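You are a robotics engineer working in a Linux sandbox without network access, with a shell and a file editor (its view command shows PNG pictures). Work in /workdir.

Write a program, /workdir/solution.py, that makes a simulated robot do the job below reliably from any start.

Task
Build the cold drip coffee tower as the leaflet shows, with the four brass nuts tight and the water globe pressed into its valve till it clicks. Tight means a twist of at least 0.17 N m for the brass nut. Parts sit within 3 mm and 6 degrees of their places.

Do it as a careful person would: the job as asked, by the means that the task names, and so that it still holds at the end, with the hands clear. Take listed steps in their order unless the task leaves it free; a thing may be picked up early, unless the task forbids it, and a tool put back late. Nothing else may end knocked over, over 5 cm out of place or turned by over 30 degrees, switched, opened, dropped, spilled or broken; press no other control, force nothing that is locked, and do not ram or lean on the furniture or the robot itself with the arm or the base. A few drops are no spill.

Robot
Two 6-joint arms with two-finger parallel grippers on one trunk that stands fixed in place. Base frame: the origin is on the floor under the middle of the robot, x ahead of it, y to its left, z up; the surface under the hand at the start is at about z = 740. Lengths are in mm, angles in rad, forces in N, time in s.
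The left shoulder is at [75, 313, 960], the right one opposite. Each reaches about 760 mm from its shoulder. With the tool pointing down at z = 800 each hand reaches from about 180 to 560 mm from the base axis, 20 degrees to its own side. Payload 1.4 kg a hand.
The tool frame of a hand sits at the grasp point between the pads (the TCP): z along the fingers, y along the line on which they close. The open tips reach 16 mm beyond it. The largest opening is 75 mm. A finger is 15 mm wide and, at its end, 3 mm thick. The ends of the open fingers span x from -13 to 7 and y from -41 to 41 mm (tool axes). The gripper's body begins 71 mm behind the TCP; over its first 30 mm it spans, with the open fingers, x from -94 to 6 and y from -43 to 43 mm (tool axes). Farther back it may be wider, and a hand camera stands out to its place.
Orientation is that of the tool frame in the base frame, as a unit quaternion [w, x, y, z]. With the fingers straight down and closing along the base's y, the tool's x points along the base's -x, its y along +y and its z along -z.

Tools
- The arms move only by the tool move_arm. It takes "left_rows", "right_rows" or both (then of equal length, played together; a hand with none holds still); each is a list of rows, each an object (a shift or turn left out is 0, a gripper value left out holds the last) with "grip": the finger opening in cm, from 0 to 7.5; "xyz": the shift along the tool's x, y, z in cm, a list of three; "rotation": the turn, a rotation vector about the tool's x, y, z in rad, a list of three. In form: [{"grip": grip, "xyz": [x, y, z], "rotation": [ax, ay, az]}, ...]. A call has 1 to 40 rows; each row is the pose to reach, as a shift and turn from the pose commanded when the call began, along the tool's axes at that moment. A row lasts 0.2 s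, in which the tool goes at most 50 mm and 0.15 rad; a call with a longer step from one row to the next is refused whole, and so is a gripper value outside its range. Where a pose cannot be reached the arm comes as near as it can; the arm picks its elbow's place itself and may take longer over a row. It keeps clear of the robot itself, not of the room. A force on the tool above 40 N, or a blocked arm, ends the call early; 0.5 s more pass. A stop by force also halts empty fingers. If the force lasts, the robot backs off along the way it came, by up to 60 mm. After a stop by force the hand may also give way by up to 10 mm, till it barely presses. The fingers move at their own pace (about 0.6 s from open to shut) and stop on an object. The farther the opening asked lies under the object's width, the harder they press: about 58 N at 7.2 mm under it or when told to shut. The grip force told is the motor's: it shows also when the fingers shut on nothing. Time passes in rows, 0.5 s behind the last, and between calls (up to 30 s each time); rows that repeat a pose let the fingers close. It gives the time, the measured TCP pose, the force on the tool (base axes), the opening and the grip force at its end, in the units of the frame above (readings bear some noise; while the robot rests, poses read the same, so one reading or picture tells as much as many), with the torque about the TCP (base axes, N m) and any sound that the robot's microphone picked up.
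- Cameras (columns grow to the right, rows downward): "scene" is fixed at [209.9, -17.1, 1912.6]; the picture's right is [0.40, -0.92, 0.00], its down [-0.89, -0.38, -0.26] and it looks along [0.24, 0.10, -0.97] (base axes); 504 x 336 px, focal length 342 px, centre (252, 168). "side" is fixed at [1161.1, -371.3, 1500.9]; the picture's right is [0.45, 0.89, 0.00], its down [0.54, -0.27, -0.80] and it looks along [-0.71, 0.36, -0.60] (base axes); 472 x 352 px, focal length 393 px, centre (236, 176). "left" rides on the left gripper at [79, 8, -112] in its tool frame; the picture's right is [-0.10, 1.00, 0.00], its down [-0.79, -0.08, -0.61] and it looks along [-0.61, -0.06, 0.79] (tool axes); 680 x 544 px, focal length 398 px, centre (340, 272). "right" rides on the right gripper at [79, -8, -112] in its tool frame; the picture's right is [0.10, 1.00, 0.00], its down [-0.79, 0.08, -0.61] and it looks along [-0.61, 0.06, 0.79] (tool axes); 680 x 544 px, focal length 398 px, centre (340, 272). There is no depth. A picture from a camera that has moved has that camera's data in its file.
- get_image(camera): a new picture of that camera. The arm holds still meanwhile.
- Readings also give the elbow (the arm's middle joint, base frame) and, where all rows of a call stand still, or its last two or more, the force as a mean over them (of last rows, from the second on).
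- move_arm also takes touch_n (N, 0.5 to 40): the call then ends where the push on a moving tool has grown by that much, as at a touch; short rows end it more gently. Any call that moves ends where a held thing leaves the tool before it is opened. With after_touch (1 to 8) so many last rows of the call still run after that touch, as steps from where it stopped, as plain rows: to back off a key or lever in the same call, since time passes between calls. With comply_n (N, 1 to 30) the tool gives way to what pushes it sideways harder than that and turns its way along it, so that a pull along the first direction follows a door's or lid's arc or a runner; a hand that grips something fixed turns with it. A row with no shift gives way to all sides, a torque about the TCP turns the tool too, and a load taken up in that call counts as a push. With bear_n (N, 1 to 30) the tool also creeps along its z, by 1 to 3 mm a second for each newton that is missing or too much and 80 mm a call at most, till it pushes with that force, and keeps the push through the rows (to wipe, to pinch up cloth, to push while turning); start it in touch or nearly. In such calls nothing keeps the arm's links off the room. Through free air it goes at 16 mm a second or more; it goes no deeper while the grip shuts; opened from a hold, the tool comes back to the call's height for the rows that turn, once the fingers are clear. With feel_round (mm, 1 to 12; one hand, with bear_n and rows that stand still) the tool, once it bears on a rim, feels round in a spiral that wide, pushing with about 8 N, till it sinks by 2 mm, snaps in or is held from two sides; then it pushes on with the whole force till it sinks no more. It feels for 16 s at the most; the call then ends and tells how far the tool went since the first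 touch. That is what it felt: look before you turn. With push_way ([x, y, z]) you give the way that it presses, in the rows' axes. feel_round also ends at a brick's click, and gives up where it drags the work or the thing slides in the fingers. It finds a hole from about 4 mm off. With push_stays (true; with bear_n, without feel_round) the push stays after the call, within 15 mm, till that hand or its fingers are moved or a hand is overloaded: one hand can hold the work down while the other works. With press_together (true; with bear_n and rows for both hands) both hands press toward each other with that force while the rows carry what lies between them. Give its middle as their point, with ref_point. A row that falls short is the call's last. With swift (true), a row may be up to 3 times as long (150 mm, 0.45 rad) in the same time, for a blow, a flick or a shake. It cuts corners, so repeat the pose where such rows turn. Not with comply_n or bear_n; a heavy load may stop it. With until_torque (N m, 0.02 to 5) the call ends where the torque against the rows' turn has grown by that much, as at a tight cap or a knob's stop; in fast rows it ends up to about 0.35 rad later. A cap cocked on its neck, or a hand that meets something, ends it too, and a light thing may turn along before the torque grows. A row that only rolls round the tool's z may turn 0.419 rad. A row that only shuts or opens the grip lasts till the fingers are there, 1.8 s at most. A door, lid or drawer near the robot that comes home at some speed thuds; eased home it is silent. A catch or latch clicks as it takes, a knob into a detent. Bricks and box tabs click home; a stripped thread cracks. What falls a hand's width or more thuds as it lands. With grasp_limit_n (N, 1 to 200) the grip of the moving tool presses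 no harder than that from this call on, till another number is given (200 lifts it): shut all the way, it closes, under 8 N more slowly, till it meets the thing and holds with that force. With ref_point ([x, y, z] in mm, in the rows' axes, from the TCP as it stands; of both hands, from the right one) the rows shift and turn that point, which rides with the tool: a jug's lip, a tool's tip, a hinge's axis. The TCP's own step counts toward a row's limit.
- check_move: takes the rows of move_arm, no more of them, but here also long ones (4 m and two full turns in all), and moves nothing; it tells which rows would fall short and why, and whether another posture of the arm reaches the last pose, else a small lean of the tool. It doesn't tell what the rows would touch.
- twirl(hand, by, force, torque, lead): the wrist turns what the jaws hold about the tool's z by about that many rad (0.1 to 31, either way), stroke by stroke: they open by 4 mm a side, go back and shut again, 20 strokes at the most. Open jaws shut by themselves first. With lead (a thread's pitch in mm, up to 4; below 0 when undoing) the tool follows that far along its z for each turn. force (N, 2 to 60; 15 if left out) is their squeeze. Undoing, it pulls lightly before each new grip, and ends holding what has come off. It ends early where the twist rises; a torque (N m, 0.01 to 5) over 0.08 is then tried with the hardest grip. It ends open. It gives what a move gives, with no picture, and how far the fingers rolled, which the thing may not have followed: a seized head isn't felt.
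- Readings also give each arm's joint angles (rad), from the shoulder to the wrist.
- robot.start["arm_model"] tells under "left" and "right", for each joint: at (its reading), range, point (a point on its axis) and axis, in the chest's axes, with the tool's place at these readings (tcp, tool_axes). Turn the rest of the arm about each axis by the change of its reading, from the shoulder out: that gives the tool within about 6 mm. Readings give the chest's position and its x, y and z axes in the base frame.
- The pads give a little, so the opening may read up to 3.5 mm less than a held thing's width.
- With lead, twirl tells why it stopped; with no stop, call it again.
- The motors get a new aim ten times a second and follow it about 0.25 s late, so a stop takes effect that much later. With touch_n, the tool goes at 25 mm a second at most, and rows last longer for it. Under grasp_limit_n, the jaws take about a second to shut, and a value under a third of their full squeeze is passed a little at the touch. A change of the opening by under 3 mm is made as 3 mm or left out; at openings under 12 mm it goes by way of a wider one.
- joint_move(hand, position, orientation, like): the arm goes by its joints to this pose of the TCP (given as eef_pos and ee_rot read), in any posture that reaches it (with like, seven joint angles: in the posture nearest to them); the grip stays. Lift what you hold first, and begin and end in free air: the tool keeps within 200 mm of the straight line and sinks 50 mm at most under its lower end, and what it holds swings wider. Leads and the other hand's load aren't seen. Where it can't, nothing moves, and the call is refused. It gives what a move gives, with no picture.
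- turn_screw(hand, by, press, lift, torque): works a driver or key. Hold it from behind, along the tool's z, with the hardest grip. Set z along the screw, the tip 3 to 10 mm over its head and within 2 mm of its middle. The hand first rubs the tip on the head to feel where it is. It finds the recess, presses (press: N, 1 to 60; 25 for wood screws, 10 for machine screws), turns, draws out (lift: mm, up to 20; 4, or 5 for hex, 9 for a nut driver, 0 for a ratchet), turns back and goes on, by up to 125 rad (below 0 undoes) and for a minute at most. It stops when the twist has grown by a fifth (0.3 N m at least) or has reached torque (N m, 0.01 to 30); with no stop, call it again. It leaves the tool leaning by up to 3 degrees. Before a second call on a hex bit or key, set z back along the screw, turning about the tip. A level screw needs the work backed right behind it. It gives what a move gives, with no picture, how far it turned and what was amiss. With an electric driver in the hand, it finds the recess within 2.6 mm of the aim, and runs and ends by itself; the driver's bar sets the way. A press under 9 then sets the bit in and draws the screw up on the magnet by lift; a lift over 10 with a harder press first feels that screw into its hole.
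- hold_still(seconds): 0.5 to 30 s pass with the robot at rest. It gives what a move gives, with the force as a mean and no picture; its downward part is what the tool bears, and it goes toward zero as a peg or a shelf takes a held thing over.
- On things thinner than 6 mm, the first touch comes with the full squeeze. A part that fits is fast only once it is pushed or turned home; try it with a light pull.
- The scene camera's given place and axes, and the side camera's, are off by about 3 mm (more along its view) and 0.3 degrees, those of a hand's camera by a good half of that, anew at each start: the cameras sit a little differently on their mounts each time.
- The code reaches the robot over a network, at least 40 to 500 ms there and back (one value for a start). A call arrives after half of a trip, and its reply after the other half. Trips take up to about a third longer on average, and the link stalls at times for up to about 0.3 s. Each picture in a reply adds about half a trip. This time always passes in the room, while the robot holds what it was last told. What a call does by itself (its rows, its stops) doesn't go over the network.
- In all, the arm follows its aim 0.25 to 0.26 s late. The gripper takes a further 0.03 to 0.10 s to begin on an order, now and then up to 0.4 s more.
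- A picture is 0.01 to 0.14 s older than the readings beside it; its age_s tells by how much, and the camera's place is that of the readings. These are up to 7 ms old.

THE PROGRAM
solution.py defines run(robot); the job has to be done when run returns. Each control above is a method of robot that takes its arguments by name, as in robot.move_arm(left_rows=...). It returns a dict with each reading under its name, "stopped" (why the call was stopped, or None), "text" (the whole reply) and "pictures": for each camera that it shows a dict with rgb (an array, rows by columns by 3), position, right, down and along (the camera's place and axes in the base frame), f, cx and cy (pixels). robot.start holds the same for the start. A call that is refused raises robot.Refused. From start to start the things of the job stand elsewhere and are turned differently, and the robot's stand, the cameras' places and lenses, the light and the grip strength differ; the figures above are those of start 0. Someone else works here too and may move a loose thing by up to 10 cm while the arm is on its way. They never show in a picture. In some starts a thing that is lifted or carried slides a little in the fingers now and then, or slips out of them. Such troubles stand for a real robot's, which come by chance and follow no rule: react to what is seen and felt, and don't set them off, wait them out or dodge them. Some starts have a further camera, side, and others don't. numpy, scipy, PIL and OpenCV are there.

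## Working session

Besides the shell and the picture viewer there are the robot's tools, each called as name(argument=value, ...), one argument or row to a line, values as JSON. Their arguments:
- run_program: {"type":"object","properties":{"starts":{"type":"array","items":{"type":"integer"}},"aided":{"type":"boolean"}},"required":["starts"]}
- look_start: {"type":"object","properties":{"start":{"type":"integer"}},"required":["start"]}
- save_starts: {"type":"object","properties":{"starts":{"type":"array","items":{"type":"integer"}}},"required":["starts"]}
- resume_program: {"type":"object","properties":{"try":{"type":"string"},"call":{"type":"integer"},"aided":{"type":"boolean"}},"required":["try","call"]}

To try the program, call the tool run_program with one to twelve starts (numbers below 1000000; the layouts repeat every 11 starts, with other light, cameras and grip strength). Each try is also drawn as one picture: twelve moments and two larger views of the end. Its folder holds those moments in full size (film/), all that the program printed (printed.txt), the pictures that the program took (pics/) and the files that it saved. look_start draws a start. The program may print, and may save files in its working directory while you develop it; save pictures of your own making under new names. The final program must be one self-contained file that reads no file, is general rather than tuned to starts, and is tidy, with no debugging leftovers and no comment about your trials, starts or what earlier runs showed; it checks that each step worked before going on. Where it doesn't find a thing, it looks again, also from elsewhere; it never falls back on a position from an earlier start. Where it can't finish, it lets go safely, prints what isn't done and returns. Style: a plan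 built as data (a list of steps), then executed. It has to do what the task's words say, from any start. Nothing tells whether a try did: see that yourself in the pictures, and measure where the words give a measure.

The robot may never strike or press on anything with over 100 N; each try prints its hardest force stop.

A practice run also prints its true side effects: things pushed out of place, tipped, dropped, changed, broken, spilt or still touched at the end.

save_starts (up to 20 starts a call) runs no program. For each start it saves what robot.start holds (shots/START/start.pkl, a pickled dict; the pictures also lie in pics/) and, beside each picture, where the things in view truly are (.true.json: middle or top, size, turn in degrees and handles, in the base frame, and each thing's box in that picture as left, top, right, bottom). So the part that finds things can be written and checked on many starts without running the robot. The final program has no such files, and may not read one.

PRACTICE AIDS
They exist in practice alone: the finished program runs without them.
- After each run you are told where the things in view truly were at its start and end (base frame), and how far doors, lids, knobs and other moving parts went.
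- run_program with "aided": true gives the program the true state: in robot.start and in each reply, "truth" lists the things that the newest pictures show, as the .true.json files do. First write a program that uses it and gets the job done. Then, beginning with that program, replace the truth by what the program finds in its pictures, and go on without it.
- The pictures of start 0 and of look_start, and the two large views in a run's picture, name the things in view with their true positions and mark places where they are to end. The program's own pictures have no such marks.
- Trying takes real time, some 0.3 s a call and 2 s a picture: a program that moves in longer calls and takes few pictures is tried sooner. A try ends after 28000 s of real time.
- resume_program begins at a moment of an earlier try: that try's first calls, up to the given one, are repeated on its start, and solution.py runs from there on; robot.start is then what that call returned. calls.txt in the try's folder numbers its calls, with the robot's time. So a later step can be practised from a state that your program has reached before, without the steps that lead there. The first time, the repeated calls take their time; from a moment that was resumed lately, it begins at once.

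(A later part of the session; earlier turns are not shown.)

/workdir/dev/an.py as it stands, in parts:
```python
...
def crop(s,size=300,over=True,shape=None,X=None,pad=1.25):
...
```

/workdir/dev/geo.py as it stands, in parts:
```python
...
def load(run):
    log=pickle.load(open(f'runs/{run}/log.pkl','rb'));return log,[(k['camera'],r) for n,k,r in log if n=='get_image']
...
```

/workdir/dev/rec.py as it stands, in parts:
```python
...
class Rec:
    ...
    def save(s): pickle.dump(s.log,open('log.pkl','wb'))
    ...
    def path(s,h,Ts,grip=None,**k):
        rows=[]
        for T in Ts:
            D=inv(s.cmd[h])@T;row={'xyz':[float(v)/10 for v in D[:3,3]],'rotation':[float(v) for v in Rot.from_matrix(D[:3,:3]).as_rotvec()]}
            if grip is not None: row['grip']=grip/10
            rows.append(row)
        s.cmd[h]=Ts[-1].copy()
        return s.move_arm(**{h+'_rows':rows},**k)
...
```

```bash
cd /workdir && grep -vE "^[0-9]+ [0-9.]+ s (move_arm|get_image|joint_move)$" runs/040_start*/calls.txt | cut -c1-200 | head -20; grep -n -iE "click|sound" src/*.py; grep -n "def last_check" -A32 src/h_find.py; for s in 93 94 97; do ls runs/040_start$s/pics/*.png | sed 's/.*\///' | sort -n | tail -8 | tr '\n' ' '; echo; done
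```

```text
src/i_hand.py:209:    """Pushes the held part straight down and eases off again, harder each time. Returns whether it clicked."""
src/i_hand.py:219:        if any(sound in reply.get("heard", "") for sound in ("snap", "click")):
294:def last_check(world):
295-    """Takes the hands away and makes sure that the tower stands, up to its lid."""
296-    lid = world.all("lid")[0]
297-    world.park()
298-    world.picture("scene")
299-    if not (lid.fitted and (world.observe("scene", lid) or confirm(world, lid, [(0, lid.carrier, lid.T, SEATED)]))):
300-        raise Trouble("the lid is no longer on the tower")
301-    world.park()
994_right.png 995_left.png 999_right.png 1000_left.png 1006_right.png 1007_left.png 1008_scene.png 1011_scene.png 
1084_right.png 1085_left.png 1090_right.png 1091_left.png 1097_right.png 1098_left.png 1099_scene.png 1102_scene.png 
1137_right.png 1138_left.png 1143_right.png 1144_left.png 1153_right.png 1154_left.png 1155_scene.png 1158_scene.png 
```

```bash
cd /workdir && grep -n "^def fit" -B2 -A75 src/i_hand.py; grep -n "^def press" -A40 src/i_hand.py
```

```text
397-
398-
399:def fit(world, name, support, seat):
400-    """Brings a part into its seat on the support, going on from wherever a mishap has left it."""
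401-    loose = [part for part in world.all(name) if not part.fitted]
402-    part = next((part for part in world.all(name) if part.carrier is support and np.linalg.norm((part.T - seat)[:3, 3]) < 40), None)
403-    if not (part and (part.fitted or seated(part, support, seat) and not part.kind.snaps)):
404-        arm = world.loaded_arm() or fetch(world, [part] if part else loose, support.pose() @ seat)
405-        part = arm.held
406-        place(world, arm, support, seat)
407-        if not (part.fitted or seated(part, support, seat)):
408-            raise Trouble(f"the {name} sits askew")
409-    part.fitted = True
410-    return part
208:def press(arm):
209-    """Pushes the held part straight down and eases off again, harder each time. Returns whether it clicked."""
210-    q = arm.q
211-    start = arm.pose()  # dbg
212-    for force in range(16, 45, 4):
213-        ramp = np.linspace(arm.holding(q), arm.holding(q, -force * UP), force // 4 + 2)
214-        reply = arm.send([*ramp, ramp[-1], ramp[-1], *ramp[::-1]])
215-        note("press", force, arm.force, arm.torque, (arm.pose() - start)[:3, 3], np.degrees(log(inv(start) @ arm.pose())[3:]), arm.opening, reply.get("heard"), arm.give(q, TIPS, -force * UP))
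216-        if reply["stopped"]:
217-            arm.synchronise()
218-            arm.follow([q])
219-        if any(sound in reply.get("heard", "") for sound in ("snap", "click")):
220-            return True
221-    return False
222-
223-
224-def seated(part, support, seat):
225-    miss = log(inv(seat) @ part.T)
226-    return part.carrier is support and np.linalg.norm(miss[:3]) < 3 and np.linalg.norm(miss[3:]) < 0.09
227-
228-
229-def place(world, arm, support, seat):
230-    """Sets the held part into its seat, lets go, and looks whether it is there."""
231-    way, part, kind = Approach(world, arm, support, seat), arm.held, arm.held.kind
232-    arm.tries += 1
233-    if arm.tries > 3 or not way.orient():
234-        put_back(world, arm)
235-        raise Trouble(f"the {part.name} can't be set in as it is held")
236-    way.align()
237-    slack = min(3, 0.65 * kind.entry)
238-    home = -2.5 < way.lower() < slack
239-    if not home:
240-        part.loosen(SLID)
241-        watch(world, arm, way.guides)
242-        note("not home?", way.miss())
243-        home = -3 < way.miss()[2] < slack and apart(way.miss(), 0 * UP) < 4
244-    if not home or kind.snaps and not press(arm):
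245-        arm.rise(kind.entry + 10 - min(way.miss()[2], kind.entry), step=4)
246-        raise Trouble(f"the {part.name} does not go home")
247-    part.fitted = kind.snaps
248-    way.release()
```

```bash
cd /workdir && python3 - <<'E'
import glob, json, os, numpy as np
from PIL import Image, ImageDraw
base={93:(422,4,-63),94:(428,9,-47),95:(430,5,-63),96:(452,19,-78),97:(424,-9,-61),98:(432,-5,-43),99:(430,17,-46),100:(417,-1,-55),101:(421,8,-30),102:(410,0,-62),103:(426,8,-50),104:(426,-2,-59)}
j=json.load(open(sorted(glob.glob('runs/040_start93/pics/*_left.json'))[-1])); print(j)
def cam(f):
    j=json.load(open(f)); return j
tiles=[]
for s,(x,y,t) in base.items():
    fs=sorted(glob.glob(f'runs/040_start{s}/pics/*.png'),key=lambda f:int(os.path.basename(f).split('_')[0]))
    side=[f for f in fs if 'side' in f]
    print(s,len(fs),os.path.basename(side[-1]) if side else None,os.path.basename(fs[-1]))
E
ls runs/040_start95/pics | head -5; sed -n 1,3p runs/040_start95/calls.txt
```

```text
{'position': [316.6, 210.3, 1128.1], 'right': [0.6508, 0.7559, 0.0718], 'down': [-0.295, 0.1645, 0.9412], 'along': [0.6997, -0.6337, 0.3301], 'f': 398.5, 'cx': 340.0, 'cy': 272.0, 'age_s': 0.04}
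93 273 000_side.png 1011_scene.png
94 276 000_side.png 1102_scene.png
95 263 000_side.png 1068_scene.png
96 278 000_side.png 1083_scene.png
97 289 000_side.png 1158_scene.png
98 260 000_side.png 1017_scene.png
99 268 000_side.png 1096_scene.png
100 274 000_side.png 1026_scene.png
101 264 000_side.png 1060_scene.png
102 281 000_side.png 1147_scene.png
103 268 000_side.png 977_scene.png
104 274 000_side.png 1044_scene.png
000_left.json
000_left.png
000_right.json
000_right.png
000_scene.json
1 1.0 s joint_move
2 5.2 s move_arm
3 6.1 s joint_move
```

```bash
cd /workdir && python3 - <<'E'
import glob, json, os, numpy as np
from PIL import Image, ImageDraw
base={93:(422,4,-63),94:(428,9,-47),95:(430,5,-63),96:(452,19,-78),97:(424,-9,-61),98:(432,-5,-43),99:(430,17,-46),100:(417,-1,-55),101:(421,8,-30),102:(410,0,-62),103:(426,8,-50),104:(426,-2,-59)}
def proj(j,p):
    d=np.array(p)-j['position']; z=d@j['along']
    return j['cx']+j['f']*(d@j['right'])/z, j['cy']+j['f']*(d@j['down'])/z, z
def last(s,p,ok):
    fs=sorted(glob.glob(f'runs/040_start{s}/pics/*.png'),key=lambda f:-int(os.path.basename(f).split('_')[0]))
    for f in fs:
        if 'left' in f or 'right' in f:
            j=json.load(open(f[:-3]+'json')); u,v,z=proj(j,p)
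            if z>60 and 70<u<610 and 50<v<330 and ok(np.array(j['position'])-p,z): return f,j,u,v,z
rows=[]
S=[93,94,97,98,103]
W=Image.new('RGB',(300*len(S),600))
for i,s in enumerate(S):
    x,y,t=base[s]
    for r,(p,size,ok) in enumerate([((x,y,800),85,lambda d,z: d[2]<1.0*np.hypot(*d[:2]) and z<520),((x,y,936),60,lambda d,z: 0.3*np.hypot(*d[:2])<d[2]<1.0*np.hypot(*d[:2]) and z<400)]):
        got=last(s,np.array(p,float),ok)
        if not got: print('none',s,r); continue
        f,j,u,v,z=got; h=size*j['f']/z
        im=Image.open(f).convert('RGB').crop((int(u-h),int(v-h),int(u+h),int(v+h))).resize((300,300),Image.LANCZOS)
        ImageDraw.Draw(im).text((4,4),f'{s} {os.path.basename(f)}',fill=(255,0,0)); W.paste(im,(300*i,300*r))
W.save('/tmp/hid040.png')
E
```

```text
(no output)
```

View /tmp/hid040.png

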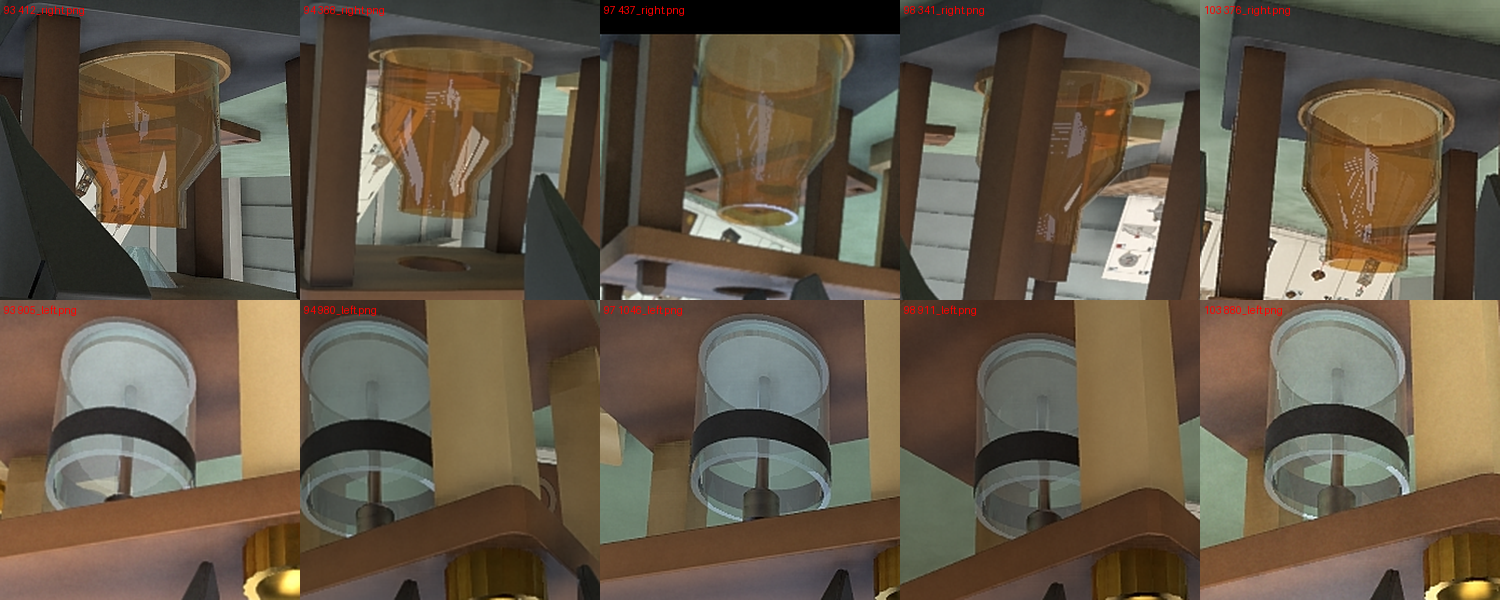

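```bash
cd /workdir && python3 - <<'E'
import glob, json, os, numpy as np
from PIL import Image, ImageDraw
P={93:[(351,47),(413,-79),(431,87),(494,-38)],94:[(347,29),(443,-73),(413,91),(509,-11)],95:[(421,-78),(358,47),(439,87),(502,-38)],96:[(422,-58),(394,79),(510,-40),(482,97)],
97:[(418,-93),(430,74),(351,30),(497,-49)],98:[(350,10),(453,-85),(411,76),(514,-19)],99:[(349,36),(446,-65),(414,98),(511,-3)],100:[(340,30),(420,-85),(493,-33),(414,82)],
101:[(337,3),(382,81),(459,-66),(504,12)],102:[(338,41),(403,-83),(483,-41),(418,83)],103:[(346,32),(436,-75),(415,90),(505,-17)],104:[(351,35),(424,-85),(428,81),(501,-38)]}
def proj(j,p):
    d=np.array(p)-j['position']; z=d@j['along']
    return j['cx']+j['f']*(d@j['right'])/z, j['cy']+j['f']*(d@j['down'])/z, z
W=Image.new('RGB',(190*8,190*6))
for i,(s,pts) in enumerate(P.items()):
    fs=sorted(glob.glob(f'runs/040_start{s}/pics/*.png'),key=lambda f:-int(os.path.basename(f).split('_')[0]))
    for k,(x,y) in enumerate(pts):
        p=np.array([x,y,1025.]); best=None
        for f in fs:
            if 'left' in f or 'right' in f:
                j=json.load(open(f[:-3]+'json')); u,v,z=proj(j,p); d=np.array(j['position'])-p
                if 70<z<175 and 200<u<480 and 60<v<310 and d[2]>0: best=f,j,u,v,z; break
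        if not best: print('none',s,k); continue
        f,j,u,v,z=best; h=34*j['f']/z
        im=Image.open(f).convert('RGB').crop((int(u-h),int(v-h),int(u+h),int(v+h))).resize((190,190),Image.LANCZOS)
        if j['down'][2]>0: im=im.rotate(180)
        ImageDraw.Draw(im).text((4,4),f'{s} {os.path.basename(f)}',fill=(255,255,255)); n=i*4+k; W.paste(im,(190*(n%8),190*(n//8)))
W.save('/tmp/nuts040.png')
E
cmp solution.py runs/040_start93/solution.py && echo same
```

```text
same
```

View /tmp/nuts040.png

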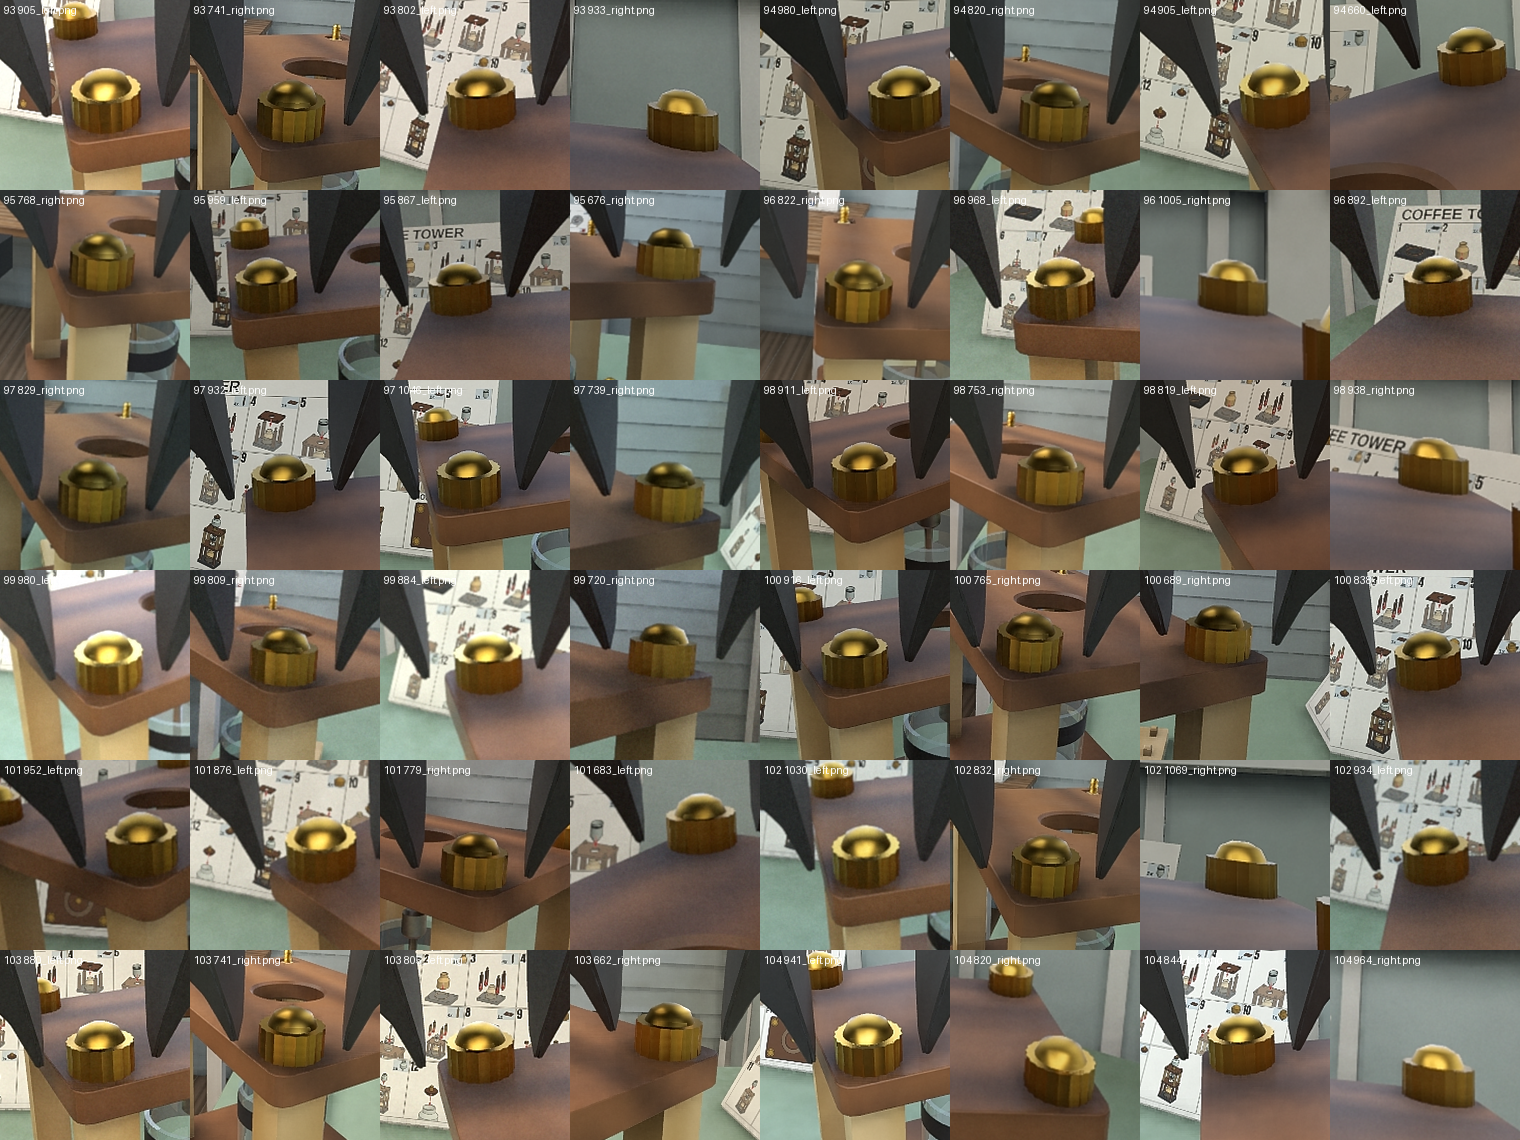

